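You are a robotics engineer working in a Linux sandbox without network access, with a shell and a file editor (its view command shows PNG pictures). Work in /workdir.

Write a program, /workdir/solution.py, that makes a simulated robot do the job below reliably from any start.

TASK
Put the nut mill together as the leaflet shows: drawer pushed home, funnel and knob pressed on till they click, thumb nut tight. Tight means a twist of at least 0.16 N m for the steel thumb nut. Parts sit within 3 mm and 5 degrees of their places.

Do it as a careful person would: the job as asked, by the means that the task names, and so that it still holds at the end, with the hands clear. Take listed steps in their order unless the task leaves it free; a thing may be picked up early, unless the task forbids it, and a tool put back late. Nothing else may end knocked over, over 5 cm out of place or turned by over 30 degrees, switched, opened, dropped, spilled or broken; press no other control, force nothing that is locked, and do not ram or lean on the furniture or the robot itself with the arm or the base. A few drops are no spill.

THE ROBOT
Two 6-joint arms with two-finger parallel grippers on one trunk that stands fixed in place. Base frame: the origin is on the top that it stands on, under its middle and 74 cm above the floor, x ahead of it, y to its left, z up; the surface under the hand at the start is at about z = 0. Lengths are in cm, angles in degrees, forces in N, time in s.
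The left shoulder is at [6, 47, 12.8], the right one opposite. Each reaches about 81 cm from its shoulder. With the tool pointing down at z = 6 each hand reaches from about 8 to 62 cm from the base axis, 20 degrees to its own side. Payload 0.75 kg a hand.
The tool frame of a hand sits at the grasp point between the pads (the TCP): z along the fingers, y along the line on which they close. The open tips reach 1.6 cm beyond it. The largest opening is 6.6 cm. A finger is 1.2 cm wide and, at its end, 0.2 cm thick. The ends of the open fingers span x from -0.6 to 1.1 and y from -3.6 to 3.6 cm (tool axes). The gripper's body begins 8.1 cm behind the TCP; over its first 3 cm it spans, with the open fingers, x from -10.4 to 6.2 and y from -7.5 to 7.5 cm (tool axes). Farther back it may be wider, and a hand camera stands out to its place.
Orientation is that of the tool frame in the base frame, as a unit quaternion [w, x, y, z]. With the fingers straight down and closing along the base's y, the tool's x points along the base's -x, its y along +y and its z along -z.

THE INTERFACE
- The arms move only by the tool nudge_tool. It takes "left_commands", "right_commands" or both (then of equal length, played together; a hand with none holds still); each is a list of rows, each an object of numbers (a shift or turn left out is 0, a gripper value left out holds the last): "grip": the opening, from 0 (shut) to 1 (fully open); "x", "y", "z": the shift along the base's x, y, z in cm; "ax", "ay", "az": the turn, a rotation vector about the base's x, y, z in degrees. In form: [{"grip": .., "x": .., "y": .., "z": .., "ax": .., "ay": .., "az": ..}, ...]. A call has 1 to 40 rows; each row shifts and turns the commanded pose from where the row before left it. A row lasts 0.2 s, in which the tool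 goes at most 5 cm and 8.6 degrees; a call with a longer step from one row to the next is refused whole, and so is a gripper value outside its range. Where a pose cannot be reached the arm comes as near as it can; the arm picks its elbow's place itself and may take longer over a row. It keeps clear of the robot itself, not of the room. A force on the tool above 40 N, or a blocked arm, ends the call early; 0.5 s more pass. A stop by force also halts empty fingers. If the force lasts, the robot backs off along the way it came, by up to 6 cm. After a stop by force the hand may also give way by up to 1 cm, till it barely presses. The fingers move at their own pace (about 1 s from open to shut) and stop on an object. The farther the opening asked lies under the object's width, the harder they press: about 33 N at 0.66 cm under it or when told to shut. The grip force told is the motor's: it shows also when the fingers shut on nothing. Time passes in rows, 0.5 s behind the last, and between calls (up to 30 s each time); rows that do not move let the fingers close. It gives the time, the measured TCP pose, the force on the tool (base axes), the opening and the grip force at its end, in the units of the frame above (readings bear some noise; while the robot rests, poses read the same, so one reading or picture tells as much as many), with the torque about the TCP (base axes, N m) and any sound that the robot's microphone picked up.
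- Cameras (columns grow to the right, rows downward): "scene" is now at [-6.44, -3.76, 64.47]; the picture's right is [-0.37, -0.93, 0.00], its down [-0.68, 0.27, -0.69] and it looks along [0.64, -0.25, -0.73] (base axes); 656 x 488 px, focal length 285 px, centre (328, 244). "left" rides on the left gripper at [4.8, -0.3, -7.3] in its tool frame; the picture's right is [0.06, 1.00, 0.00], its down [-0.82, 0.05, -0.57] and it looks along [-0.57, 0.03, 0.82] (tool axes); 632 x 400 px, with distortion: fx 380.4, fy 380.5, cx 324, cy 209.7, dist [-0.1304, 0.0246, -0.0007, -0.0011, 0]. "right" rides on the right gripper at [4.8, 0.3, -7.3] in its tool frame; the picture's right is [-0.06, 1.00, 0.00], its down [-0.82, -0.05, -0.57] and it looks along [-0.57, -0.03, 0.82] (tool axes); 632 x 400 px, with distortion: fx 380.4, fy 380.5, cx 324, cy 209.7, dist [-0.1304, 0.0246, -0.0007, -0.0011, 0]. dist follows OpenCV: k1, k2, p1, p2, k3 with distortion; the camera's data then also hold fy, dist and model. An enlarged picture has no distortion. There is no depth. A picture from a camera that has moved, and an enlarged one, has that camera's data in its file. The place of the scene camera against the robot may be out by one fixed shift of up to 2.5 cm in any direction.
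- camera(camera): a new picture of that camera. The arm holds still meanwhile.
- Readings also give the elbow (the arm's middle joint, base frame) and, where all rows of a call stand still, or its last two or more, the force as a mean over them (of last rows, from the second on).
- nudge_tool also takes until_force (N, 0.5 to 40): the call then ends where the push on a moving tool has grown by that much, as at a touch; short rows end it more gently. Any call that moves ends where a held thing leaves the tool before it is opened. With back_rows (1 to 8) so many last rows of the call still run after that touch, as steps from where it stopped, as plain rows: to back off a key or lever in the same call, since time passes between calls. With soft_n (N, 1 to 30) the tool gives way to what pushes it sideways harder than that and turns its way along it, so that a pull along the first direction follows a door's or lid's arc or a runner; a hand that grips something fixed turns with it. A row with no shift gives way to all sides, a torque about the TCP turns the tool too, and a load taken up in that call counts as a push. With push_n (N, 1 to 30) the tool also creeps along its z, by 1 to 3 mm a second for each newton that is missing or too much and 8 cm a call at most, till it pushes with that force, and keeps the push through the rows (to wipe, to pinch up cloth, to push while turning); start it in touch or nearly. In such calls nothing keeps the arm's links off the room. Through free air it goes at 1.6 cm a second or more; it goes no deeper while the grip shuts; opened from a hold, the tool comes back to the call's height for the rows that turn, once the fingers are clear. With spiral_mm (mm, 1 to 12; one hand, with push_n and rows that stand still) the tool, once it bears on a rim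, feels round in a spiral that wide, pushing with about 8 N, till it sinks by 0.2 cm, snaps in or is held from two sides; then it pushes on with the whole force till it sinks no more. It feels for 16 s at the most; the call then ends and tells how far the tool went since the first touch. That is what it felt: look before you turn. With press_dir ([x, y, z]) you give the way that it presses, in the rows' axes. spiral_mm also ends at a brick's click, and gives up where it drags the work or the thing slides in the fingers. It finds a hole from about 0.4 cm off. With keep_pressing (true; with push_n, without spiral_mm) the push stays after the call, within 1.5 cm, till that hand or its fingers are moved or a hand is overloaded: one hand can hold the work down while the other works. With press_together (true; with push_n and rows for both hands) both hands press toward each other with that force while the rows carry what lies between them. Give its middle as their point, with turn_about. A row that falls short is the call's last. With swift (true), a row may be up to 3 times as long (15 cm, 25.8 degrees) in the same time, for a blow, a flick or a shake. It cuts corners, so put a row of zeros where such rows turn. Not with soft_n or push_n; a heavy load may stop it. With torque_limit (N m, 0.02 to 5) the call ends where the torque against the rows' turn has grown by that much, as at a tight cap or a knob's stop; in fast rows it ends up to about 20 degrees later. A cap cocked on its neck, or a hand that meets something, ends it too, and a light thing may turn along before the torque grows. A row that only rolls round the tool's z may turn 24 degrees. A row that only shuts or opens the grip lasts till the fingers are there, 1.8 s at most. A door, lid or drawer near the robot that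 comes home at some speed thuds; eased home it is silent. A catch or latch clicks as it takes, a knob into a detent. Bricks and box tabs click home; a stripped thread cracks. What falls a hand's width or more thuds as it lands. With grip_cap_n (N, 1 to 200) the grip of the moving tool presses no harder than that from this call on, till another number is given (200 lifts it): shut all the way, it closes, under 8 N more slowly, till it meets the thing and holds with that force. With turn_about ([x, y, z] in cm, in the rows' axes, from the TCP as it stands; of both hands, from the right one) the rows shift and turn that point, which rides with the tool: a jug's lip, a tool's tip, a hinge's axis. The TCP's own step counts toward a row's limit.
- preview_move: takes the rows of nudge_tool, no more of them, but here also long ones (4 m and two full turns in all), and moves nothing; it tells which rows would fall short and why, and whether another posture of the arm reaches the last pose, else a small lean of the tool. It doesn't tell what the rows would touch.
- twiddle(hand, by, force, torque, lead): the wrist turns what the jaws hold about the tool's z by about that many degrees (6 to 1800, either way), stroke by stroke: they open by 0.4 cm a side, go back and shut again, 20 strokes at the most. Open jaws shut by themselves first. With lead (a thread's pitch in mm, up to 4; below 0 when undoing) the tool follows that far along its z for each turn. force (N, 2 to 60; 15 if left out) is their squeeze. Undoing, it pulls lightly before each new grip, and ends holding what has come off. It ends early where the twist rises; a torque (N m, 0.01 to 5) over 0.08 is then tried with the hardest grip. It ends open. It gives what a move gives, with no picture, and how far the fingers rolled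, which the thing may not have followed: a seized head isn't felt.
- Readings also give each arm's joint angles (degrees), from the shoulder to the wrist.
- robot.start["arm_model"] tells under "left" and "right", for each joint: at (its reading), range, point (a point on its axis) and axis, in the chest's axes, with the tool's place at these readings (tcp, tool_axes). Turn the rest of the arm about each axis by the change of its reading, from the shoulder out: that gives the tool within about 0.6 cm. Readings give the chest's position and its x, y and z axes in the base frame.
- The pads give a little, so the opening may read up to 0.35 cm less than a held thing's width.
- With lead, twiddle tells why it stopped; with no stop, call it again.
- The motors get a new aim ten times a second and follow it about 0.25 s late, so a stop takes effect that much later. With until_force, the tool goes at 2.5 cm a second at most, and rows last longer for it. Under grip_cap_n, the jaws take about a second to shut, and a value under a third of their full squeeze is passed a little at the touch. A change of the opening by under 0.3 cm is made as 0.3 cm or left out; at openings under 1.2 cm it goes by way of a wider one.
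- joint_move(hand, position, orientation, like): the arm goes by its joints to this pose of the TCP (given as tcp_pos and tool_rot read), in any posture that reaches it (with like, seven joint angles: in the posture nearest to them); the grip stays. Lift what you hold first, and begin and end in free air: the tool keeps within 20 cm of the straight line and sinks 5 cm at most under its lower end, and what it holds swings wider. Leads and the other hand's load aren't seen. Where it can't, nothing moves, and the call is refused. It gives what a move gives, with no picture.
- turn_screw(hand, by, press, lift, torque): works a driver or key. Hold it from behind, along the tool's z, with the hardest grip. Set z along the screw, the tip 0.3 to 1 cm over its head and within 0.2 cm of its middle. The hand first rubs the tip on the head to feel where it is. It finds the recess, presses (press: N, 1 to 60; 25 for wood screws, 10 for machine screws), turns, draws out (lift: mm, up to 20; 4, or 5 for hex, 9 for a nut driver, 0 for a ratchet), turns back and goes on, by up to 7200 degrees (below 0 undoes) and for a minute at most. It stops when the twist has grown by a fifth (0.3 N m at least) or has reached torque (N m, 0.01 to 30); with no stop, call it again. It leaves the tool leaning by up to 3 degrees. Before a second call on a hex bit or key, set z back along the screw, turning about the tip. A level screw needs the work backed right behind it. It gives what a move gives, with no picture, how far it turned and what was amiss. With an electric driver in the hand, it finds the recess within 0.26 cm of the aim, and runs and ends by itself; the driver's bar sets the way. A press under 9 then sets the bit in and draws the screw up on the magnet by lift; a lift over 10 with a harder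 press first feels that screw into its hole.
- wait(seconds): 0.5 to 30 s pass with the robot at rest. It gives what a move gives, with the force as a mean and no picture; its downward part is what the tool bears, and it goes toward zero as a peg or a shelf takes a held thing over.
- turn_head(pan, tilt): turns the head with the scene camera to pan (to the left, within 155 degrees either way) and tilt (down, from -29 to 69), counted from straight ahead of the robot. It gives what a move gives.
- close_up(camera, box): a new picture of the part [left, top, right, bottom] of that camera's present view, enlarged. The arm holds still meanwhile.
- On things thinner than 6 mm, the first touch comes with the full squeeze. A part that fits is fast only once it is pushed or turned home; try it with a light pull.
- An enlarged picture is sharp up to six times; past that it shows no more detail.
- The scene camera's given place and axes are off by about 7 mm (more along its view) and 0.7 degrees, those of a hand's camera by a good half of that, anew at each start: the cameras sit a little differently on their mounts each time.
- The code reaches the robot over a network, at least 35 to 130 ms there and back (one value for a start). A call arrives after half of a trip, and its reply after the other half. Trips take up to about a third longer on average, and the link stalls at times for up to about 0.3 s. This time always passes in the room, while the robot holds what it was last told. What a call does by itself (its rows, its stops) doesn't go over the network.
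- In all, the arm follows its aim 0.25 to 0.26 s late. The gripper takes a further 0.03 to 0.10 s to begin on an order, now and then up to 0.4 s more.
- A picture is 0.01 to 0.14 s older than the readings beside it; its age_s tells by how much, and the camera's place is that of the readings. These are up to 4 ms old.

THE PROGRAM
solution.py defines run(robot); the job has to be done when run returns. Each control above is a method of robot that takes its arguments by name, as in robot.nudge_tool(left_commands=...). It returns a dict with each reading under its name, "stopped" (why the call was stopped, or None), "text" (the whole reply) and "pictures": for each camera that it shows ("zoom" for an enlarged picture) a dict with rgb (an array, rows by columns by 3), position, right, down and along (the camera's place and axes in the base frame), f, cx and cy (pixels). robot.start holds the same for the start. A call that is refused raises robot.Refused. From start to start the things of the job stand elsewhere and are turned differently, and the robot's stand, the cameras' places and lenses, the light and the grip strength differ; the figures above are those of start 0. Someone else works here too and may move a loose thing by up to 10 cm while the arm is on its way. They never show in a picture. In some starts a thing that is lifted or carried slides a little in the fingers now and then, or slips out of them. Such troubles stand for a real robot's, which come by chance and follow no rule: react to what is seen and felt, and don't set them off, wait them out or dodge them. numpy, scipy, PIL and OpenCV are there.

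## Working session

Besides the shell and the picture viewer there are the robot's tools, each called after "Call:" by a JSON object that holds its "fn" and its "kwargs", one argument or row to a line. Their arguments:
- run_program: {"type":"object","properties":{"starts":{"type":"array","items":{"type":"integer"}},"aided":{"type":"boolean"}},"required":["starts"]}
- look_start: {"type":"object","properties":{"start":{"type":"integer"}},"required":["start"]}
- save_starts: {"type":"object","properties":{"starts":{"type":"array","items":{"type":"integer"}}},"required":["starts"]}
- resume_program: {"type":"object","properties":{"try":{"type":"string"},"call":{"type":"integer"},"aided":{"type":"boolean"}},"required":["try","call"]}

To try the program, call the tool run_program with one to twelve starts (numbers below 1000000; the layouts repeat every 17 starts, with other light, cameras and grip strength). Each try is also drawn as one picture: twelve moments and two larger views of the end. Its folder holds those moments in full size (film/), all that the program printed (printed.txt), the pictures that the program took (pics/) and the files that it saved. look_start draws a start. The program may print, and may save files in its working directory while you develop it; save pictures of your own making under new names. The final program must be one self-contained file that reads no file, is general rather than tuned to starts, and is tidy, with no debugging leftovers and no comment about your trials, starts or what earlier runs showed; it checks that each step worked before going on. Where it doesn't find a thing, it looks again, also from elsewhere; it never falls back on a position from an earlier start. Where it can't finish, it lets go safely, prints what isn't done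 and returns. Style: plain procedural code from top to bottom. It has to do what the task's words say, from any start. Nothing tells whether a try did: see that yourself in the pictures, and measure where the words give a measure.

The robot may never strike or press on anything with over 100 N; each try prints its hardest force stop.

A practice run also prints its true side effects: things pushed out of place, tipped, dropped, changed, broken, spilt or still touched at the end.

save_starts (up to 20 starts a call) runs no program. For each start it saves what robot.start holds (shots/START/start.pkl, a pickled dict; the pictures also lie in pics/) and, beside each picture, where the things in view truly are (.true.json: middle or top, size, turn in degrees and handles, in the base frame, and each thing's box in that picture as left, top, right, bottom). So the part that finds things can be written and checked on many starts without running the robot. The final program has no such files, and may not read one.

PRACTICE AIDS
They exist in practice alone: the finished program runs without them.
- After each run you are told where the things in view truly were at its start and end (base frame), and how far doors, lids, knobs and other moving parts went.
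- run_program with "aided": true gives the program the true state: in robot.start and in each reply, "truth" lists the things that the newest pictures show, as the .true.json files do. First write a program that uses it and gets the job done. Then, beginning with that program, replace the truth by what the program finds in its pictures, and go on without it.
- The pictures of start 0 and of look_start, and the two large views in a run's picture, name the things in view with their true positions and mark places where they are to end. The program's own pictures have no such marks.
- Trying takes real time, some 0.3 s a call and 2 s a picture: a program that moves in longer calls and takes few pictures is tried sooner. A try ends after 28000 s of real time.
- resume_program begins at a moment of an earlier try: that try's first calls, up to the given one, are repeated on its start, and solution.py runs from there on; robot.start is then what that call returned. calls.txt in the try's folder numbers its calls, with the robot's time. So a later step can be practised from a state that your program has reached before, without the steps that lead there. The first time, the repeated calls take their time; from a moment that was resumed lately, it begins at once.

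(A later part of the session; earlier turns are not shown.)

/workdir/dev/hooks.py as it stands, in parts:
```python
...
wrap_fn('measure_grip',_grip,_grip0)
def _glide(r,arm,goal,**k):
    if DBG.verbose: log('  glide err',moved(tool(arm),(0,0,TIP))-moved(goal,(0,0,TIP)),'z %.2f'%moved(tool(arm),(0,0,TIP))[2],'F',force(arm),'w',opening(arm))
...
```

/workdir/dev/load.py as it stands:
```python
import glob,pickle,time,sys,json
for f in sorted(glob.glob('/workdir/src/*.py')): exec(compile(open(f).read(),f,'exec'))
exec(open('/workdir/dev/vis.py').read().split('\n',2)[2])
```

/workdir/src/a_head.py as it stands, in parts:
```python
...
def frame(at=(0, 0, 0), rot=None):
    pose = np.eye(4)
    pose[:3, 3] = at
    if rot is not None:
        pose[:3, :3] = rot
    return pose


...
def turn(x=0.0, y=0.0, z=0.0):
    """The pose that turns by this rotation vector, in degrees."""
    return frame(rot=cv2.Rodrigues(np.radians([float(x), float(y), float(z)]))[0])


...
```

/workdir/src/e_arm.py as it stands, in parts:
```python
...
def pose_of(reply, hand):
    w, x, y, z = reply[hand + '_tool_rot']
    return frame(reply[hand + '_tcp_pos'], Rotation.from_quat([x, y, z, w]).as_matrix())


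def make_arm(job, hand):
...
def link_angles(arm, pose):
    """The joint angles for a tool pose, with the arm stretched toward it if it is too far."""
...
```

```bash
cd /workdir && sed -i 's/def _glide(r,arm,goal,\*\*k)/def _glide(r,arm,goal,*a,**k)/' dev/hooks.py && cat > dev/calls.py <<'E'
exec(open('/workdir/dev/load.py').read())
def load_calls(run):
    out=[]; f=open(glob.glob('/workdir/runs/'+run+'*')[0]+'/calls.pkl','rb')
    while True:
        try: out.append(pickle.load(f))
        except EOFError: return out
def track(run,hand='right'):
    s=int(glob.glob('/workdir/runs/'+run+'*')[0].split('start')[1]); st=pickle.load(open('/workdir/shots/%d/start.pkl'%(s%17),'rb'))
    arm=make_arm(SimpleNamespace(robot=SimpleNamespace(start=st)),hand); aim=pose_of(st,hand); out=[]
    for i,(c,k,r) in enumerate(load_calls(run)):
        rows=k.get(hand+'_commands')
        if rows:
            for w in rows: aim=frame(aim[:3,3]+[w.get(a,0) for a in 'xyz'],turn(*[w.get('a'+a,0) for a in 'xyz'])[:3,:3]@aim[:3,:3])
            if r['stopped']: aim=pose_of(r,hand)
            out.append((i+1,len(rows),link_angles(arm,aim),link_angles(arm,pose_of(r,hand)),r))
    return arm,out
if __name__=='__main__':
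    np.set_printoptions(precision=2)
    arm,T=track(sys.argv[1]); a,b=int(sys.argv[2]),int(sys.argv[3])
    for p,t in zip(T,T[1:]):
        if a<=t[0]<=b: print(t[0],t[1],'dc',t[2]-p[2],'dq',t[3]-p[3],'c-q',t[2]-t[3],t[4]['right_wrist_force'])
E
python3 dev/calls.py 012 34 61
```

```text
34 1 dc [0. 0. 0. 0. 0. 0.] dq [ 0.03 -0.07  0.76 -0.1  -0.64  0.01] c-q [ 0.36 -1.1   0.28 -0.74 -0.21  0.42] [4.7, 9.9, 0.7]
35 2 dc [ 0.08  2.44  3.   -0.2  -4.9   0.79] dq [ 0.02  1.16  3.12 -0.26 -4.66  0.92] c-q [ 0.42  0.19  0.16 -0.67 -0.45  0.29] [1.0, 2.7, 4.5]
36 1 dc [ 0.06  0.66 -0.34  0.16 -0.47 -0.19] dq [ 0.11  0.5   0.3  -0.04 -0.91  0.08] c-q [ 0.36  0.35 -0.49 -0.47 -0.01  0.01] [-1.4, -3.4, 2.8]
37 3 dc [-0.19  1.28  1.58  0.13 -2.75 -0.26] dq [ 0.03  1.46  1.08  0.5  -2.64 -0.53] c-q [ 0.14  0.16  0.01 -0.83 -0.12  0.29] [0.8, 3.0, 3.6]
38 1 dc [-0.07 -0.78  0.37 -0.37 -0.3   0.26] dq [ 0.01  0.04  0.42 -0.25 -0.21  0.38] c-q [ 0.06 -0.66 -0.04 -0.95 -0.2   0.17] [3.8, 9.8, 1.3]
39 1 dc [ 0.    0.   -0.   -0.32 -0.12  0.21] dq [-0.04 -0.06  0.37 -0.05 -0.41 -0.04] c-q [ 0.11 -0.59 -0.4  -1.21  0.09  0.43] [3.4, 8.3, 0.6]
40 1 dc [-0.04 -0.09 -0.43 -0.05  0.45 -0.26] dq [ 0.02  0.01 -0.06 -0.27  0.31 -0.06] c-q [ 0.04 -0.7  -0.77 -1.    0.23  0.23] [-1.8, -3.1, -2.6]
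41 1 dc [-0.06 -0.04 -0.38  0.21  0.15 -0.02] dq [-0.01 -0.04 -0.02 -0.    0.06 -0.01] c-q [-0.01 -0.69 -1.12 -0.79  0.31  0.22] [-2.4, -5.9, -1.9]
42 1 dc [-0.05  0.01 -0.35  0.21  0.09 -0.01] dq [-0.01  0.06 -1.13 -0.01  0.81  0.03] c-q [-0.05 -0.75 -0.35 -0.57 -0.41  0.18] [-2.9, -9.1, -3.0]
43 1 dc [-0.04 -0.08  0.82  0.22 -0.74 -0.03] dq [-0.23 -0.04  0.18  0.26 -0.66  0.01] c-q [ 0.14 -0.8   0.28 -0.61 -0.49  0.13] [3.5, 10.0, 0.9]
44 1 dc [0. 0. 0. 0. 0. 0.] dq [-0.04  0.    0.01  0.26 -0.   -0.27] c-q [ 0.18 -0.8   0.28 -0.87 -0.49  0.4 ] [2.7, 6.9, 2.4]
45 5 dc [-0.02 -2.67 -9.12  0.01 11.74  0.06] dq [ 0.06 -1.74 -7.84 -0.13 11.02  0.09] c-q [ 0.1  -1.72 -1.   -0.73  0.22  0.36] [0.3, 0.9, -6.8]
47 18 dc [ -3.14 -39.88  62.34  -0.23 -23.04  -9.09] dq [ -3.8  -41.95  60.84   0.05 -21.93  -9.56] c-q [ 0.76  0.34  0.5  -1.01 -0.88  0.83] [0.8, 1.2, 3.0]
49 3 dc [-1.07  5.62  3.01  0.   -6.92 -1.48] dq [-0.64  5.37  3.27 -0.01 -7.07 -1.46] c-q [ 0.33  0.6   0.23 -1.   -0.73  0.81] [0.2, -0.3, 2.3]
50 2 dc [-1.21  0.88 -0.54  0.16 -0.49 -0.99] dq [-1.    0.97 -0.13  0.12 -0.11 -1.09] c-q [ 0.13  0.5  -0.18 -0.95 -1.12  0.9 ] [-4.0, -7.4, 2.7]
51 1 dc [-1.66  0.62 -1.07 -0.12 -0.04 -1.47] dq [-1.98  0.5  -0.66  0.04 -0.28 -1.44] c-q [ 0.45  0.62 -0.6  -1.12 -0.87  0.87] [-4.1, -5.8, -0.7]
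52 1 dc [ 0.31  0.03 -0.42 -0.09  0.27  0.15] dq [ 0.09  0.21 -0.67 -0.09  0.23  0.15] c-q [ 0.67  0.44 -0.35 -1.13 -0.84  0.86] [-3.1, -7.0, -1.7]
53 1 dc [-0.   -0.   -0.    0.56  0.23 -0.32] dq [ 0.13  0.02 -0.04  0.17  0.1  -0.05] c-q [ 0.54  0.42 -0.32 -0.73 -0.7   0.59] [-1.4, -3.6, -1.3]
54 1 dc [ 0.    0.   -0.    0.05  0.23  0.2 ] dq [-0.04 -0.07  0.09  0.1  -0.16 -0.01] c-q [ 0.58  0.49 -0.41 -0.78 -0.32  0.8 ] [0.2, -1.7, -1.1]
55 1 dc [ 0.   -0.   -0.    0.1   0.23  0.04] dq [ 0.13  0.07 -0.11  0.02  0.5   0.05] c-q [ 0.45  0.42 -0.3  -0.7  -0.59  0.8 ] [-2.4, -6.8, -1.9]
56 1 dc [-0.    0.    0.   -0.33 -0.04  0.12] dq [ 0.   -0.01 -0.01 -0.    0.02  0.  ] c-q [ 0.45  0.43 -0.29 -1.03 -0.65  0.92] [-3.1, -5.5, -2.0]
57 1 dc [ 0.    0.    0.   -0.17 -0.04  0.12] dq [ 0.06 -0.02 -0.02 -0.09  0.18  0.11] c-q [ 0.4   0.45 -0.27 -1.11 -0.87  0.92] [-3.8, -6.5, -3.2]
58 1 dc [-0.    0.    0.   -0.18 -0.16  0.08] dq [-0.05  0.03 -0.03 -0.    0.01 -0.12] c-q [ 0.44  0.43 -0.24 -1.29 -1.04  1.13] [-4.2, -6.8, -1.1]
59 1 dc [ 0.    0.    0.   -0.13 -0.11  0.06] dq [ 0.03  0.07 -0.11 -0.56  0.05  0.41] c-q [ 0.42  0.35 -0.13 -0.86 -1.2   0.79] [-3.3, -6.3, 0.1]
60 1 dc [-0.   -0.   -0.    0.33 -0.04 -0.26] dq [ 0.01 -0.07  0.02  0.35 -0.16 -0.26] c-q [ 0.4   0.42 -0.15 -0.89 -1.08  0.78] [-3.1, -3.8, 0.7]
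61 2 dc [-0.69  0.29  0.11  0.03 -0.55 -0.84] dq [-0.45  0.3   0.04  0.02 -0.68 -0.48] c-q [ 0.17  0.41 -0.08 -0.88 -0.95  0.42] [-2.9, -3.4, 1.8]
```

```bash
cd /workdir && wc -l src/*.py dev/*.py && cat src/a_head.py src/b_solid.py
```

```text
    73 src/a_head.py
   178 src/b_solid.py
   139 src/c_view.py
   131 src/d_parts.py
   280 src/e_arm.py
   179 src/f_look.py
   216 src/h_hold.py
   109 src/i_fit.py
    46 dev/base.py
    30 dev/cal0.py
    21 dev/calls.py
    41 dev/debug.py
    16 dev/e1.py
    26 dev/e2.py
    36 dev/e3.py
    33 dev/e4.py
    14 dev/e5.py
    19 dev/e6.py
    25 dev/e7.py
    21 dev/fb.py
    33 dev/fb2.py
     5 dev/fb3.py
    29 dev/fe.py
    34 dev/ff.py
    21 dev/ff2.py
    21 dev/fp.py
    35 dev/hooks.py
    21 dev/kin.py
    28 dev/lay.py
     3 dev/load.py
    13 dev/ml.py
    12 dev/mont.py
    14 dev/ov.py
    25 dev/parts.py
    21 dev/plan_test.py
    11 dev/plot.py
    25 dev/pts.py
    65 dev/vis.py
  2049 total
"""Assemble the nut mill: drawer, bush, ring, cone, funnel, crank, washer, thumb nut, knob.

Lengths are in cm and poses are 4x4 matrices. Every part is described by a small
solid model whose edges are fitted to the pictures.
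"""
import itertools
from types import SimpleNamespace

import cv2
import numpy as np
from scipy.optimize import least_squares
from scipy.spatial.transform import Rotation


# ---------------------------------------------------------------- geometry

def frame(at=(0, 0, 0), rot=None):
    pose = np.eye(4)
    pose[:3, 3] = at
    if rot is not None:
        pose[:3, :3] = rot
    return pose


def shift(x=0.0, y=0.0, z=0.0):
    return frame((x, y, z))


def turn(x=0.0, y=0.0, z=0.0):
    """The pose that turns by this rotation vector, in degrees."""
    return frame(rot=cv2.Rodrigues(np.radians([float(x), float(y), float(z)]))[0])


def motion(step):
    """Six numbers (shift, rotation vector in degrees) as a pose."""
    return shift(*step[:3]) @ turn(*step[3:])


def numbers(pose):
    return np.r_[pose[:3, 3], Rotation.from_matrix(pose[:3, :3]).as_rotvec(degrees=True)]


def inverse(pose):
    return frame(-pose[:3, :3].T @ pose[:3, 3], pose[:3, :3].T)


def moved(pose, points):
    return np.asarray(points, float) @ pose[:3, :3].T + pose[:3, 3]


def unit(vectors):
    return vectors / (np.linalg.norm(vectors, axis=-1, keepdims=True) + 1e-12)


def dot(a, b):
    return np.sum(a * b, axis=-1)


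def wrap(angle, period=360.0):
    return (angle + period / 2) % period - period / 2


def heading(pose):
    return np.degrees(np.arctan2(pose[1, 0], pose[0, 0]))


def lean(pose):
    return np.degrees(np.arccos(np.clip(pose[2, 2], -1, 1)))


def standing(x, y, yaw=0.0, z=0.0):
    return shift(x, y, z) @ turn(z=yaw)


# ---------------------------------------------------------------- solid models
# An edge sample is a row: point, tangent, the normals of the two faces that meet
# there, the radius of the rounding, and its weights as an outline and as a crease.

def edge_rows(points, tangent, first, second, *rest):
    columns = [np.broadcast_to(part, points.shape) for part in (points, tangent, first, second)]
    return np.hstack(columns + [np.tile(rest, (len(points), 1))])


def box_edges(low, high, side, step, *rest):
    rows, axes = [], np.eye(3)
    for along in range(3):
        a, b = (along + 1) % 3, (along + 2) % 3
        count = max(2, round((high[along] - low[along]) / step))
        for sa, sb in itertools.product((-1, 1), repeat=2):
            points = np.zeros((count, 3))
            points[:, along] = np.linspace(low[along], high[along], count + 2)[1:-1]
            points[:, a] = high[a] if sa > 0 else low[a]
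            points[:, b] = high[b] if sb > 0 else low[b]
            first = sa * axes[a] * (1 if a == 2 else side)
            second = sb * axes[b] * (1 if b == 2 else side)
            if side > 0 or along == 2 or (sa if a == 2 else sb) > 0:
                rows.append(edge_rows(points, axes[along], first, second, *rest))
    return np.vstack(rows)


def block(x, y, z, step=0.3, rounding=0.0, outline=1.0, crease=0.0, pocket=None, inner=1.0):
    """A box, with an optional box-shaped pocket that is open upward."""
    low, high = np.array([x, y, z], float).T
    rows = box_edges(low, high, 1, step, rounding, outline, crease)
    if pocket is not None:
        pocket = np.array(pocket, float).T
        rows = np.vstack([rows, box_edges(*pocket, -1, step, rounding, inner * outline, inner * crease)])
    return SimpleNamespace(kind='block', low=low, high=high, pocket=pocket, rows=rows, place=np.eye(4))


def lathe(profile, step=0.15, place=None, outline=1.0, crease=1.0, sides=1.0, slot=0.0):
    """A turned solid. The profile (radius, height) runs up the outside and down the inside."""
    profile = np.array(profile, float)
    run = np.roll(profile, -1, 0) - profile
    normals = unit(np.c_[run[:, 1], -run[:, 0]])
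    rows = []
    for (radius, z), before, after in zip(profile, np.roll(normals, 1, 0), normals):
        if radius > 0:
            angles = np.linspace(0, 2 * np.pi, 4 * round(radius * 1.6 / step + 1), endpoint=False)
            out = np.c_[np.cos(angles), np.sin(angles), 0 * angles]
            first, second = (out * n[0] + [0, 0, n[1]] for n in (before, after))
            sharp = crease * (before @ after < 0.8)
            rows.append(edge_rows(out * radius + [0, 0, z], np.cross([0, 0, 1], out),
                                  first, second, 0.0, outline, sharp))
    rows = np.vstack(rows)
    return SimpleNamespace(kind='lathe', profile=profile, run=run, normals=normals, step=step, sides=sides,
                           slot=slot, rows=rows[np.abs(rows[:, 0]) >= slot],
                           place=np.eye(4) if place is None else place)


def wire(points, weight=1.0):
    """An edge that is drawn through these points and hides nothing."""
    points = np.asarray(points, float)
    rows = edge_rows(points, unit(np.gradient(points, axis=0)), 0.0, 0.0, 0.0, weight, weight)
    return SimpleNamespace(kind='wire', rows=rows, place=np.eye(4))


def circle(radius, z, step=0.05, weight=1.0):
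    angles = np.arange(0, 2 * np.pi, step / radius)
    return wire(np.c_[radius * np.cos(angles), radius * np.sin(angles), z + 0 * angles], weight)


def screen(*corners):
    """A triangle that hides what lies behind it and has no edges of its own."""
    return SimpleNamespace(kind='screen', corners=np.array(corners, float), place=np.eye(4))


def side_lines(solid, eye):
    """Where the sight lines graze the flanks of a turned solid."""
    rows = []
    for (radius, z), run, normal in zip(solid.profile, solid.run, solid.normals):
        if normal[0] > 0.05:
            cosine = (radius - normal[1] * (eye[2] - z) / normal[0]) / (np.hypot(*eye[:2]) + 1e-9)
            share = np.linspace(0, 1, round(np.hypot(*run) / solid.step) + 3)[1:-1, None]
            for side in (-1, 1):
                angle = np.arctan2(eye[1], eye[0]) + side * np.arccos(np.clip(cosine, -1, 1))
                out, up = np.array([np.cos(angle), np.sin(angle), 0]), np.array([0, 0, 1.0])
                along, face = out * run[0] + up * run[1], out * normal[0] + up * normal[1]
                weight = solid.sides * (abs(cosine) < 0.98 and abs(radius * out[0]) >= solid.slot)
                rows.append(edge_rows(out * radius + up * z + share * along, unit(along),
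                                      face, face, 0.0, weight, weight))
    return rows


def slab_span(low, high, origin, ray):
    ray = np.where(np.abs(ray) < 1e-9, 1e-9, ray)
    one, two = (low - origin) / ray, (high - origin) / ray
    return np.maximum(np.minimum(one, two).max(1), 0), np.minimum(np.maximum(one, two).min(1), 1)


def blocks_sight(solid, points, eye):
    """Which of the points the solid hides from the eye (both in its shape's frame)."""
    back = inverse(solid.place)
    origin = moved(back, points)
    ray = moved(back, eye) - origin
    if solid.kind == 'screen':
        corner, (one, two) = solid.corners[0], solid.corners[1:] - solid.corners[0]
        basis = np.linalg.inv([one, two, np.cross(one, two)])
        origin, ray = (origin - corner) @ basis, ray @ basis
        t = -origin[:, 2] / (ray[:, 2] + 1e-12)
        u, v = (origin[:, :2] + t[:, None] * ray[:, :2]).T
        return (t > 0) & (t < 1) & (u >= 0) & (v >= 0) & (u + v <= 1)
    if solid.kind == 'block':
        enter, leave = slab_span(solid.low, solid.high, origin, ray)
        hit = enter < leave
        if solid.pocket is not None:
            first, last = slab_span(solid.pocket[0] - 1e-3, solid.pocket[1] + 1e-3, origin, ray)
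            hit &= (first > enter) | (last < leave)
        return hit
    hit = np.zeros(len(origin), bool)
    for (radius, z), (wider, higher) in zip(solid.profile, solid.run):
        if radius == 0 and wider == 0:
            continue
        higher = higher if abs(higher) > 1e-3 else 1e-3
        r0, r1 = radius + wider / higher * (origin[:, 2] - z), wider / higher * ray[:, 2]
        a = dot(ray[:, :2], ray[:, :2]) - r1 * r1
        b = dot(origin[:, :2], ray[:, :2]) - r0 * r1
        square = b * b - a * (dot(origin[:, :2], origin[:, :2]) - r0 * r0)
        for sign in (-1, 1):
            t = (-b + sign * np.sqrt(np.maximum(square, 0))) / (a + 1e-12)
            share = (origin[:, 2] + t * ray[:, 2] - z) / higher
            hit |= ((square > 0) & (t > 0) & (t < 1) & (share >= 0) & (share <= 1)
                    & (np.abs(origin[:, 0] + t * ray[:, 0]) >= solid.slot))
    return hit


def hidden(things, points, eye):
    """Which points lie behind one of the things, given as (shape, pose)."""
    mask = np.zeros(len(points), bool)
    for shape, pose in things:
        back = inverse(pose)
        local, local_eye = moved(back, points), moved(back, eye)
        for solid in shape:
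            if solid.kind != 'wire':
                mask |= blocks_sight(solid, local, local_eye)
    return mask


def all_edges(shape, eye):
    """Points, tangents, weights and probes (just off the surface) of a shape's edges."""
    found = []
    for solid in shape:
        local = moved(inverse(solid.place), eye)
        rows = np.vstack([solid.rows] + (side_lines(solid, local) if solid.kind == 'lathe' else []))
        point, tangent, first, second = (rows[:, i:i + 3] for i in (0, 3, 6, 9))
        rounding, outline, crease = rows[:, 12:].T
        sight, between = local - point, unit(first + second)
        faces = (dot(first, sight) > -1e-6).astype(int) + (dot(second, sight) > -1e-6)
        across = unit(np.cross(tangent, sight))
        across *= np.sign(dot(across, between))[:, None]
        outward = np.where(faces[:, None] == 1, across, between)
        seen = point + rounding[:, None] * (outward - between / (dot(between, first)[:, None] + 1e-9))
        found.append((moved(solid.place, seen), tangent @ solid.place[:3, :3].T,
                      outline * (faces == 1) + crease * (faces == 2),
                      moved(solid.place, point + 0.02 * (between + unit(sight)))))
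    return [np.concatenate(column) for column in zip(*found)]



def surface_points(shape, spacing=0.45):
    """A thin cloud of points on a shape, for keeping the hands off it."""
    clouds = []
    for solid in shape:
        rows = [solid.rows]
        if solid.kind == 'lathe':
            for angle in range(0, 180, 10):
                rows += side_lines(solid, 1e3 * turn(z=angle)[:3, 0])
        clouds.append(moved(solid.place, np.vstack(rows)[:, :3]))
    cloud = np.vstack(clouds)
    cloud = cloud[np.argsort(-cloud[:, 2])]
    return cloud[np.unique(np.round(cloud / spacing), axis=0, return_index=True)[1]]
```

```bash
cd /workdir && cat src/c_view.py src/d_parts.py
```

```text
# ---------------------------------------------------------------- pictures

def make_view(picture):
    rotation = Rotation.from_matrix(np.c_[picture['right'], picture['down'], picture['along']])
    rgb = np.asarray(picture['rgb'], np.float32)
    return SimpleNamespace(
        rgb=rgb, soft=cv2.GaussianBlur(rgb, (0, 0), 1.0), size=np.array(rgb.shape[1::-1]),
        pose=frame(picture['position'], rotation.as_matrix()), blockers=[],
        free=np.ones(rgb.shape[:2], np.float32),
        focal=np.array([picture['f'], picture.get('fy', picture['f'])]),
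        centre=np.array([picture['cx'], picture['cy']]) - 0.5, dist=picture.get('dist'))


def pixels(view, points, camera=None):
    local = moved(inverse(view.pose if camera is None else camera), points)
    flat = np.clip(local[..., :2] / np.maximum(local[..., 2:], 1e-3), -1.6, 1.6)
    if view.dist is not None:
        k1, k2, p1, p2, k3 = view.dist
        x, y = flat[..., 0], flat[..., 1]
        r2 = x * x + y * y
        gain = 1 + r2 * (k1 + r2 * (k2 + r2 * k3))
        flat = np.stack([x * gain + 2 * p1 * x * y + p2 * (r2 + 2 * x * x),
                         y * gain + p1 * (r2 + 2 * y * y) + 2 * p2 * x * y], -1)
    return flat * view.focal + view.centre


def in_picture(view, spots, margin=4):
    return np.all((spots > margin) & (spots < view.size - 1 - margin), axis=-1)


def colours(image, spots):
    """The image's values at these spots, interpolated."""
    grid = np.asarray(spots, np.float32).reshape(len(spots), -1, 2)
    values = cv2.remap(image, grid, None, cv2.INTER_LINEAR, borderMode=cv2.BORDER_REPLICATE)
    return values.reshape(spots.shape[:-1] + image.shape[2:])


def visible_edges(view, shape, pose, gap=3.0):
    """The edge samples of a shape that this view should show, some pixels apart."""
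    eye = view.pose[:3, 3]
    point, tangent, weight, probe = all_edges(shape, moved(inverse(pose), eye))
    spots = pixels(view, moved(pose, point))
    index = np.flatnonzero((weight > 0) & in_picture(view, spots))
    index = index[~hidden([(shape, pose)] + view.blockers, moved(pose, probe[index]), eye)]
    index = index[np.unique(np.round(spots[index] / gap) @ [1, 10000], return_index=True)[1]]
    along = unit(pixels(view, moved(pose, point[index] + 0.01 * tangent[index])) - spots[index])
    return SimpleNamespace(view=view, index=index, point=point[index], weight=weight[index],
                           spots=spots[index], normal=along[:, ::-1] * [1, -1])


def find_edges(edges, reach):
    """Along each sample's normal: the offsets and clearness of the three best colour steps."""
    offsets = np.arange(-reach - 2, reach + 3.0)
    along = edges.normal[:, ::-1] * [1, -1]
    line = edges.spots[:, None] + offsets[:, None] * edges.normal[:, None]
    strip = sum(colours(edges.view.soft, line + side * along[:, None]) for side in (-2, 0, 2)) / 3
    step = np.linalg.norm(strip[:, 2:] - strip[:, :-2], axis=2)
    before, peak, after = step[:, :-2], step[:, 1:-1], step[:, 2:]
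    clear = peak / (peak + 6 + 0.08 * strip[:, 2:-2].mean(2))
    clear *= (peak > before) & (peak >= after) & (peak > 0.25 * peak.max(1, keepdims=True))
    clear = np.clip((clear - 0.2) / 0.6, 0, 1)
    where = offsets[2:-2] + 0.5 * (before - after) / np.minimum(before - 2 * peak + after, -1e-6)
    best = np.argsort(-clear, axis=1)[:, :3]
    edges.offsets, edges.clear = np.take_along_axis(where, best, 1), np.take_along_axis(clear, best, 1)


def misfit(edges, spots, spread):
    """For each sample, the distance to the likeliest colour step and the trust in it."""
    miss = dot(spots - edges.spots, edges.normal)[:, None] - edges.offsets
    trust = edges.clear / (1 + (miss / spread) ** 2) ** 2
    pick = np.arange(len(miss)), trust.argmax(1)
    return miss[pick], trust[pick]


def fit_shape(views, shape, pose, slack, reaches=(10, 5, 3), about=None, first=None):
    """Refine an expected pose on the edges in the views, beginning at the pose `first`.

    slack is the doubt along and about the axes of the frame `about` (else the shape's own).
    The result's support is the share of the shape's edges that the pictures bear out.
    """
    slack, free, probe = np.asarray(slack, float), np.flatnonzero(slack), 1e-3
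    about = pose if about is None else about
    local = inverse(about) @ pose
    result = SimpleNamespace(pose=pose if first is None else first, support=0.0, count=0)
    state = numbers(inverse(about) @ result.pose @ inverse(local))
    prior = np.diag(slack[free] ** -2.0)
    for reach in reaches:
        sets = [visible_edges(view, shape, result.pose) for view in views]
        sets = [edges for edges in sets if len(edges.point) > 5]
        if not sets:
            break
        for edges in sets:
            find_edges(edges, reach)
        weight = np.concatenate([edges.weight for edges in sets])
        normal = np.concatenate([edges.normal for edges in sets])
        for spread in np.geomspace(reach / 2, max(reach / 5, 0.8), 4):
            poses = [about @ motion(state + nudge) @ local for nudge in [0, *(probe * np.eye(6)[free])]]
            spots = [[pixels(edges.view, moved(each, edges.point)) for edges in sets] for each in poses]
            miss, trust = np.hstack([misfit(edges, at, spread) for edges, at in zip(sets, spots[0])])
            slope = np.stack([dot(np.vstack(at) - np.vstack(spots[0]), normal) / probe for at in spots[1:]], 1)
            pull = slope.T * trust * weight / (4 * spread ** 2)
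            result.know = pull @ slope + prior
            state[free] -= np.linalg.solve(result.know, pull @ miss + prior @ state[free])
        result.pose, result.count = about @ motion(state) @ local, len(weight)
        result.support = np.sum(weight * (np.abs(miss) < 1.5) * (trust > 0.02)) / weight.sum()
    return result


def edge_field(view, shrink):
    """Per pixel of a reduced picture, the direction of the colour step as a doubled angle."""
    small = cv2.resize(view.rgb, None, fx=1 / shrink, fy=1 / shrink, interpolation=cv2.INTER_AREA)
    small = cv2.GaussianBlur(small, (0, 0), 0.8)
    gx, gy = (cv2.Sobel(small, cv2.CV_32F, *order, scale=0.25) for order in ((1, 0), (0, 1)))
    field = np.dstack([dot(gx, gx) - dot(gy, gy), 2 * dot(gx, gy)])
    power = dot(gx, gx) + dot(gy, gy)
    field /= (power + (6 + 0.1 * small.mean(2)) ** 2)[..., None]
    field *= cv2.resize(view.free, field.shape[1::-1])[..., None]
    return cv2.GaussianBlur(field, (0, 0), 1.0)


def slide_search(view, shape, poses, radius, shrink=2, keep=3):
    """Slide each pose's outline over the picture: the best (score, pose, pixel shift) found."""
    reach = int(radius / shrink) + 1
    field = np.pad(edge_field(view, shrink), ((reach, reach), (reach, reach), (0, 0)))
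    found = []
    for pose in poses:
        edges = visible_edges(view, shape, pose, gap=2.0 * shrink)
        score = np.zeros((2 * reach + 1, 2 * reach + 1), np.float32)
        nx, ny = edges.normal.T
        cells = np.round((edges.spots + 0.5) / shrink - 0.5).astype(int)
        for (x, y), a, b in zip(cells, edges.weight * (nx * nx - ny * ny), edges.weight * 2 * nx * ny):
            window = field[y:y + 2 * reach + 1, x:x + 2 * reach + 1]
            score += float(a) * window[..., 0] + float(b) * window[..., 1]
        score /= edges.weight.sum() + 5
        rows, columns = np.nonzero(score >= cv2.dilate(score, np.ones((5, 5))))
        for i in np.argsort(-score[rows, columns])[:keep]:
            found.append((score[rows[i], columns[i]], pose, shrink * np.array([columns[i] - reach, rows[i] - reach])))
    return sorted(found, key=lambda item: -item[0])[:keep]


# ---------------------------------------------------------------- the mill and its parts
# The mill's frame lies on the table under the shaft, with x toward the mill's back.

SHAFT_TOP = 18.5
SHAFT = [lathe([(0, 7.47), (0.4, 7.47), (0.4, 18.28), (0.29, SHAFT_TOP), (0, SHAFT_TOP)], step=0.06)]
COLLAR = [lathe([(3.295, 7.47), (3.295, 9.43), (2.91, 9.43), (2.91, 7.47)], step=0.1, slot=0.7, crease=0.3)]
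MILL = [block((-14.8, 6.98), (-7.5, 7.5), (0, 1.36), rounding=0.27),
        block((-5.81, 5.81), (-6.01, 6.01), (6.02, 7.47), rounding=0.18,
              pocket=((-2, 2), (-2, 2), (6.3, 7.47)), inner=0),
        block((-5.45, 5.49), (4.64, 5.59), (1.36, 6.02), rounding=0.1),
        block((-5.45, 5.49), (-5.59, -4.64), (1.36, 6.02), rounding=0.1),
        block((4.7, 5.49), (-4.64, 4.64), (1.36, 6.02), outline=0)] + COLLAR + SHAFT
MILL_POINTS = surface_points(MILL)

SHAPES = {
    'drawer': [block((-0.73, 0), (-5.4, 5.4), (0, 4.5), step=0.15, rounding=0.15, crease=0.3),
               block((0, 10.11), (-4.48, 4.48), (0, 4.32), step=0.15, rounding=0.1, crease=0.3,
                     pocket=((0.575, 9.6), (-3.97, 3.97), (0.5, 4.32))),
               lathe([(0, 0.73), (0.52, 0.73), (0.52, 1.85), (0.97, 1.85), (0.97, 2.74), (0.87, 2.84), (0, 2.84)],
                     step=0.08, place=shift(z=2.5) @ turn(y=-90))],
    'bush': [lathe([(0.457, 0), (0.755, 0), (0.805, 0.05), (0.805, 0.95), (0.755, 1), (0.457, 1)], step=0.04)],
    'ring': [lathe([(1.89, 0), (2.82, 0), (2.82, 3), (2.44, 3)], step=0.08),
             block((2.7, 3.26), (-0.42, 0.42), (0.38, 2.01), step=0.08, crease=1),
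             block((-3.26, -2.7), (-0.42, 0.42), (0.38, 2.01), step=0.08, crease=1)],
    'cone': [lathe([(0, 0), (1.73, 0), (1.11, 2.83), (1.11, 7.24), (0, 7.24)], step=0.08, sides=0.5),
             block((-0.69, 0.69), (-0.69, 0.69), (7.24, 8.66), step=0.06, rounding=0.06, crease=0.5),
             circle(0.47, 8.66)],
    'funnel': [lathe([(3.4, 0), (3.82, 0), (3.82, 3.4), (5.82, 6.43), (5.55, 6.43), (3.45, 3.35),
                      (2.37, 3.35), (2.37, 3.1), (3.4, 3.1)], step=0.12)],
    'crank': [block((-1.48, 1.48), (-1.48, 1.48), (0, 1.39), step=0.08, rounding=0.06, crease=0.5,
                    pocket=((-0.77, 0.77), (-0.77, 0.77), (0, 1.39))),
              block((1.48, 9.6), (-0.88, 0.88), (0, 0.99), step=0.1, rounding=0.08, crease=0.3),
              lathe([(0, 0.99), (0.38, 0.99), (0.38, 2.09), (0.28, 2.24), (0, 2.24)], step=0.05, place=shift(8.53))],
    'washer': [lathe([(0.453, 0), (1.25, 0), (1.3, 0.05), (1.3, 0.75), (1.25, 0.8), (0.453, 0.8)], step=0.04)],
    'nut': [lathe([(0.433, 0), (1, 0), (1, 0.4), (1.47, 0.4), (1.47, 1.6), (0.433, 1.6)], step=0.04)],
    'knob': [lathe([(0, 0), (0.88, 0), (0.88, 0.85), (1.25, 1.5), (1.35, 2.13), (1.25, 2.73), (0.85, 3.1), (0, 3.1)],
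                   step=0.05, crease=0)]}
POINTS = {name: surface_points(shape) for name, shape in SHAPES.items()}

# Per part, in the leaflet's order: its place on the mill, the turn after which it looks the same
# (0 if it is round), and the height above its place at which it first meets what it goes on.
CRANK_SEAT = shift(z=14.64) @ turn(z=-90)
SEATS = {'drawer': shift(-5.45, 0, 1.36), 'bush': shift(z=6.4), 'ring': shift(z=7.47) @ turn(z=90),
         'cone': shift(z=7.4), 'funnel': shift(z=7.47), 'crank': CRANK_SEAT, 'washer': shift(z=16.05),
         'nut': shift(z=16.85), 'knob': CRANK_SEAT @ shift(8.53, 0, 0.99)}
PERIOD = {'drawer': 360, 'bush': 0, 'ring': 180, 'cone': 90, 'funnel': 0, 'crank': 360,
          'washer': 0, 'nut': 0, 'knob': 0}
ENTRY = {name: SHAFT_TOP - seat[2, 3] for name, seat in SEATS.items()} | {'drawer': 0.0, 'knob': 1.25}


# ---------------------------------------------------------------- the gripper and its grasps

FULL_OPENING = 6.6
TIP = 1.45
PAD_MIDDLE = 0.28
PADS = shift(PAD_MIDDLE, 0, TIP - 0.5)


def finger_edges(width):
    """The straight outlines that the fingers show to their own camera."""
    lines = [((0.59, 0, 1.37), (-0.06, 0, 1.37), 12), ((-0.16, 0.005, 1.24), (-2.06, 0.537, -3.95), 60),
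             ((0.9, 0.205, 1.27), (1.45, 1.484, -1.55), 50)]
    return [wire((np.linspace(a, b, count) + [0, width / 2, 0]) * [1, side, 1])
            for a, b, count in lines for side in (-1, 1)]


def finger_screens(width):
    """What the fingers hide from their own camera."""
    near, outer, far = (0.78, -0.03, 1.48), (0.98, 0.2, 1.48), (-0.3, -0.03, 1.48)
    notch, bump, root = (2.2, 0.42, -4.35), (2.8, 0.48, -4.95), (2.6, 0.5, -6.8)
    heel, flank, beside = (-3.0, 0.7, -6.8), (2.1, 2.9, -4.35), (2.8, 5, -4.95)
    corners = [(near, far, heel), (near, heel, notch), (notch, heel, root), (notch, root, bump),
               (near, outer, flank), (near, flank, notch), (bump, beside, root), (beside, (2.6, 5, -6.8), root)]
    return [screen(*(np.add(each, [0, width / 2, 0]) * [1, side, 1])) for each in corners for side in (-1, 1)]


def hand_hulls(width):
    """Tapered boxes that enclose the hand: x0, x1, y0, y1, z at the back and at the front."""
    half = width / 2
    hulls = [[(-3, 3, -7.6, 7.6, -12), (-3, 3, -7.6, 7.6, -8.1)],
             [(-10.6, -3, -1.8, 1.8, -14), (-10.6, -3, -1.8, 1.8, -8.1)],
             [(2, 9.5, -2.6, 2.6, -15), (2, 7.5, -2.4, 2.4, -6.2)],
             [(-4, 4, -4, 4, -24), (-4, 4, -4, 4, -12)]]
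    for (back, front) in [((-1.8, 1.6, 0.45, 2.3, -3.2), (-0.25, 0.9, 0, 0.2, 1.55)),
                          ((-2.8, 3.0, 0.6, 4.1, -8.1), (-1.8, 2.6, 0.45, 2.4, -3.2))]:
        hulls.append([(x0, x1, half + y0, half + y1, z) for x0, x1, y0, y1, z in (back, front)])
        hulls.append([(x0, x1, -half - y1, -half - y0, z) for x0, x1, y0, y1, z in (back, front)])
    return np.array(hulls, float)


def pinch(point, width, depth, yaw, tilt=0.0, roll=0.0, spare=1.6, pad=PAD_MIDDLE, cost=0.0, approach=2.0):
    """A grasp: the tool's pose in the part's frame, with the tips `depth` past the point."""
    pose = turn(z=yaw) @ shift(*point) @ turn(x=roll) @ turn(y=180 + tilt) @ shift(-pad, 0, depth - TIP)
    return SimpleNamespace(pose=pose, width=width, opening=min(width + spare, FULL_OPENING),
                           cost=cost + abs(tilt) / 15, approach=approach + depth - 0.5)


def flipped(grasp):
    """The same hold with the hand turned half way round."""
    half_turn = shift(PAD_MIDDLE) @ turn(z=180) @ shift(-PAD_MIDDLE)
    return SimpleNamespace(**{**vars(grasp), 'pose': grasp.pose @ half_turn})


def grasps(name, fitting):
    """The holds in which a part can be fitted, or the wider choice for just carrying it."""
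    round_about = range(0, 360, 15)
    tilts = (0,) if fitting else (0, -15, 15, -30, 30, -45, 45)
    if name == 'drawer':
        holds = [pinch((side, 0.08, 3.4), 1.3, 1.0, -90, tilt) for side in (-2.3, 2.3) for tilt in tilts]
        if not fitting:
            holds += [pinch((5, side, 3.4), 0.5, 1.0, 0, tilt, cost=1) for side in (-4.22, 4.22) for tilt in tilts]
            holds += [pinch((0, 9.85, 3.4), 0.5, 1.0, -90, tilt, cost=2) for tilt in tilts]
        return holds + [flipped(hold) for hold in holds]
    if name == 'funnel':
        holds = [pinch((0, 5.15, 5.62), 0.25, 0.9, yaw, tilt, roll=-34) for yaw in round_about for tilt in tilts]
        return holds + [flipped(hold) for hold in holds]
    if name == 'crank':
        holds = [pinch((0, 0, 0.8), 2.96, 0.55 - abs(tilt) / 150, 0, tilt) for tilt in tilts]
        if not fitting:
            holds += [pinch((3.2, 0, 0.65), 1.76, 0.4 - abs(tilt) / 150, 0, tilt) for tilt in tilts]
        return holds + [flipped(hold) for hold in holds]
    if name == 'cone':
        return [pinch((0, 0, 6.0), 2.22, 0.8, yaw, tilt, approach=4.0)
                for yaw in round_about for tilt in {*tilts, -15, 15}]
    height, width, depth = {'bush': (0.6, 1.61, 0.35), 'ring': (2.5, 5.64, 0.35), 'washer': (0.55, 2.6, 0.33),
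                            'nut': (1.0, 2.94, 0.7), 'knob': (2.13, 2.7, 0.6)}[name]
    pad = 0.0 if fitting and name == 'nut' else PAD_MIDDLE
    return [pinch((0, 0, height), width, depth - abs(tilt) / 150, yaw, tilt, pad=pad)
            for yaw in round_about for tilt in tilts]
```

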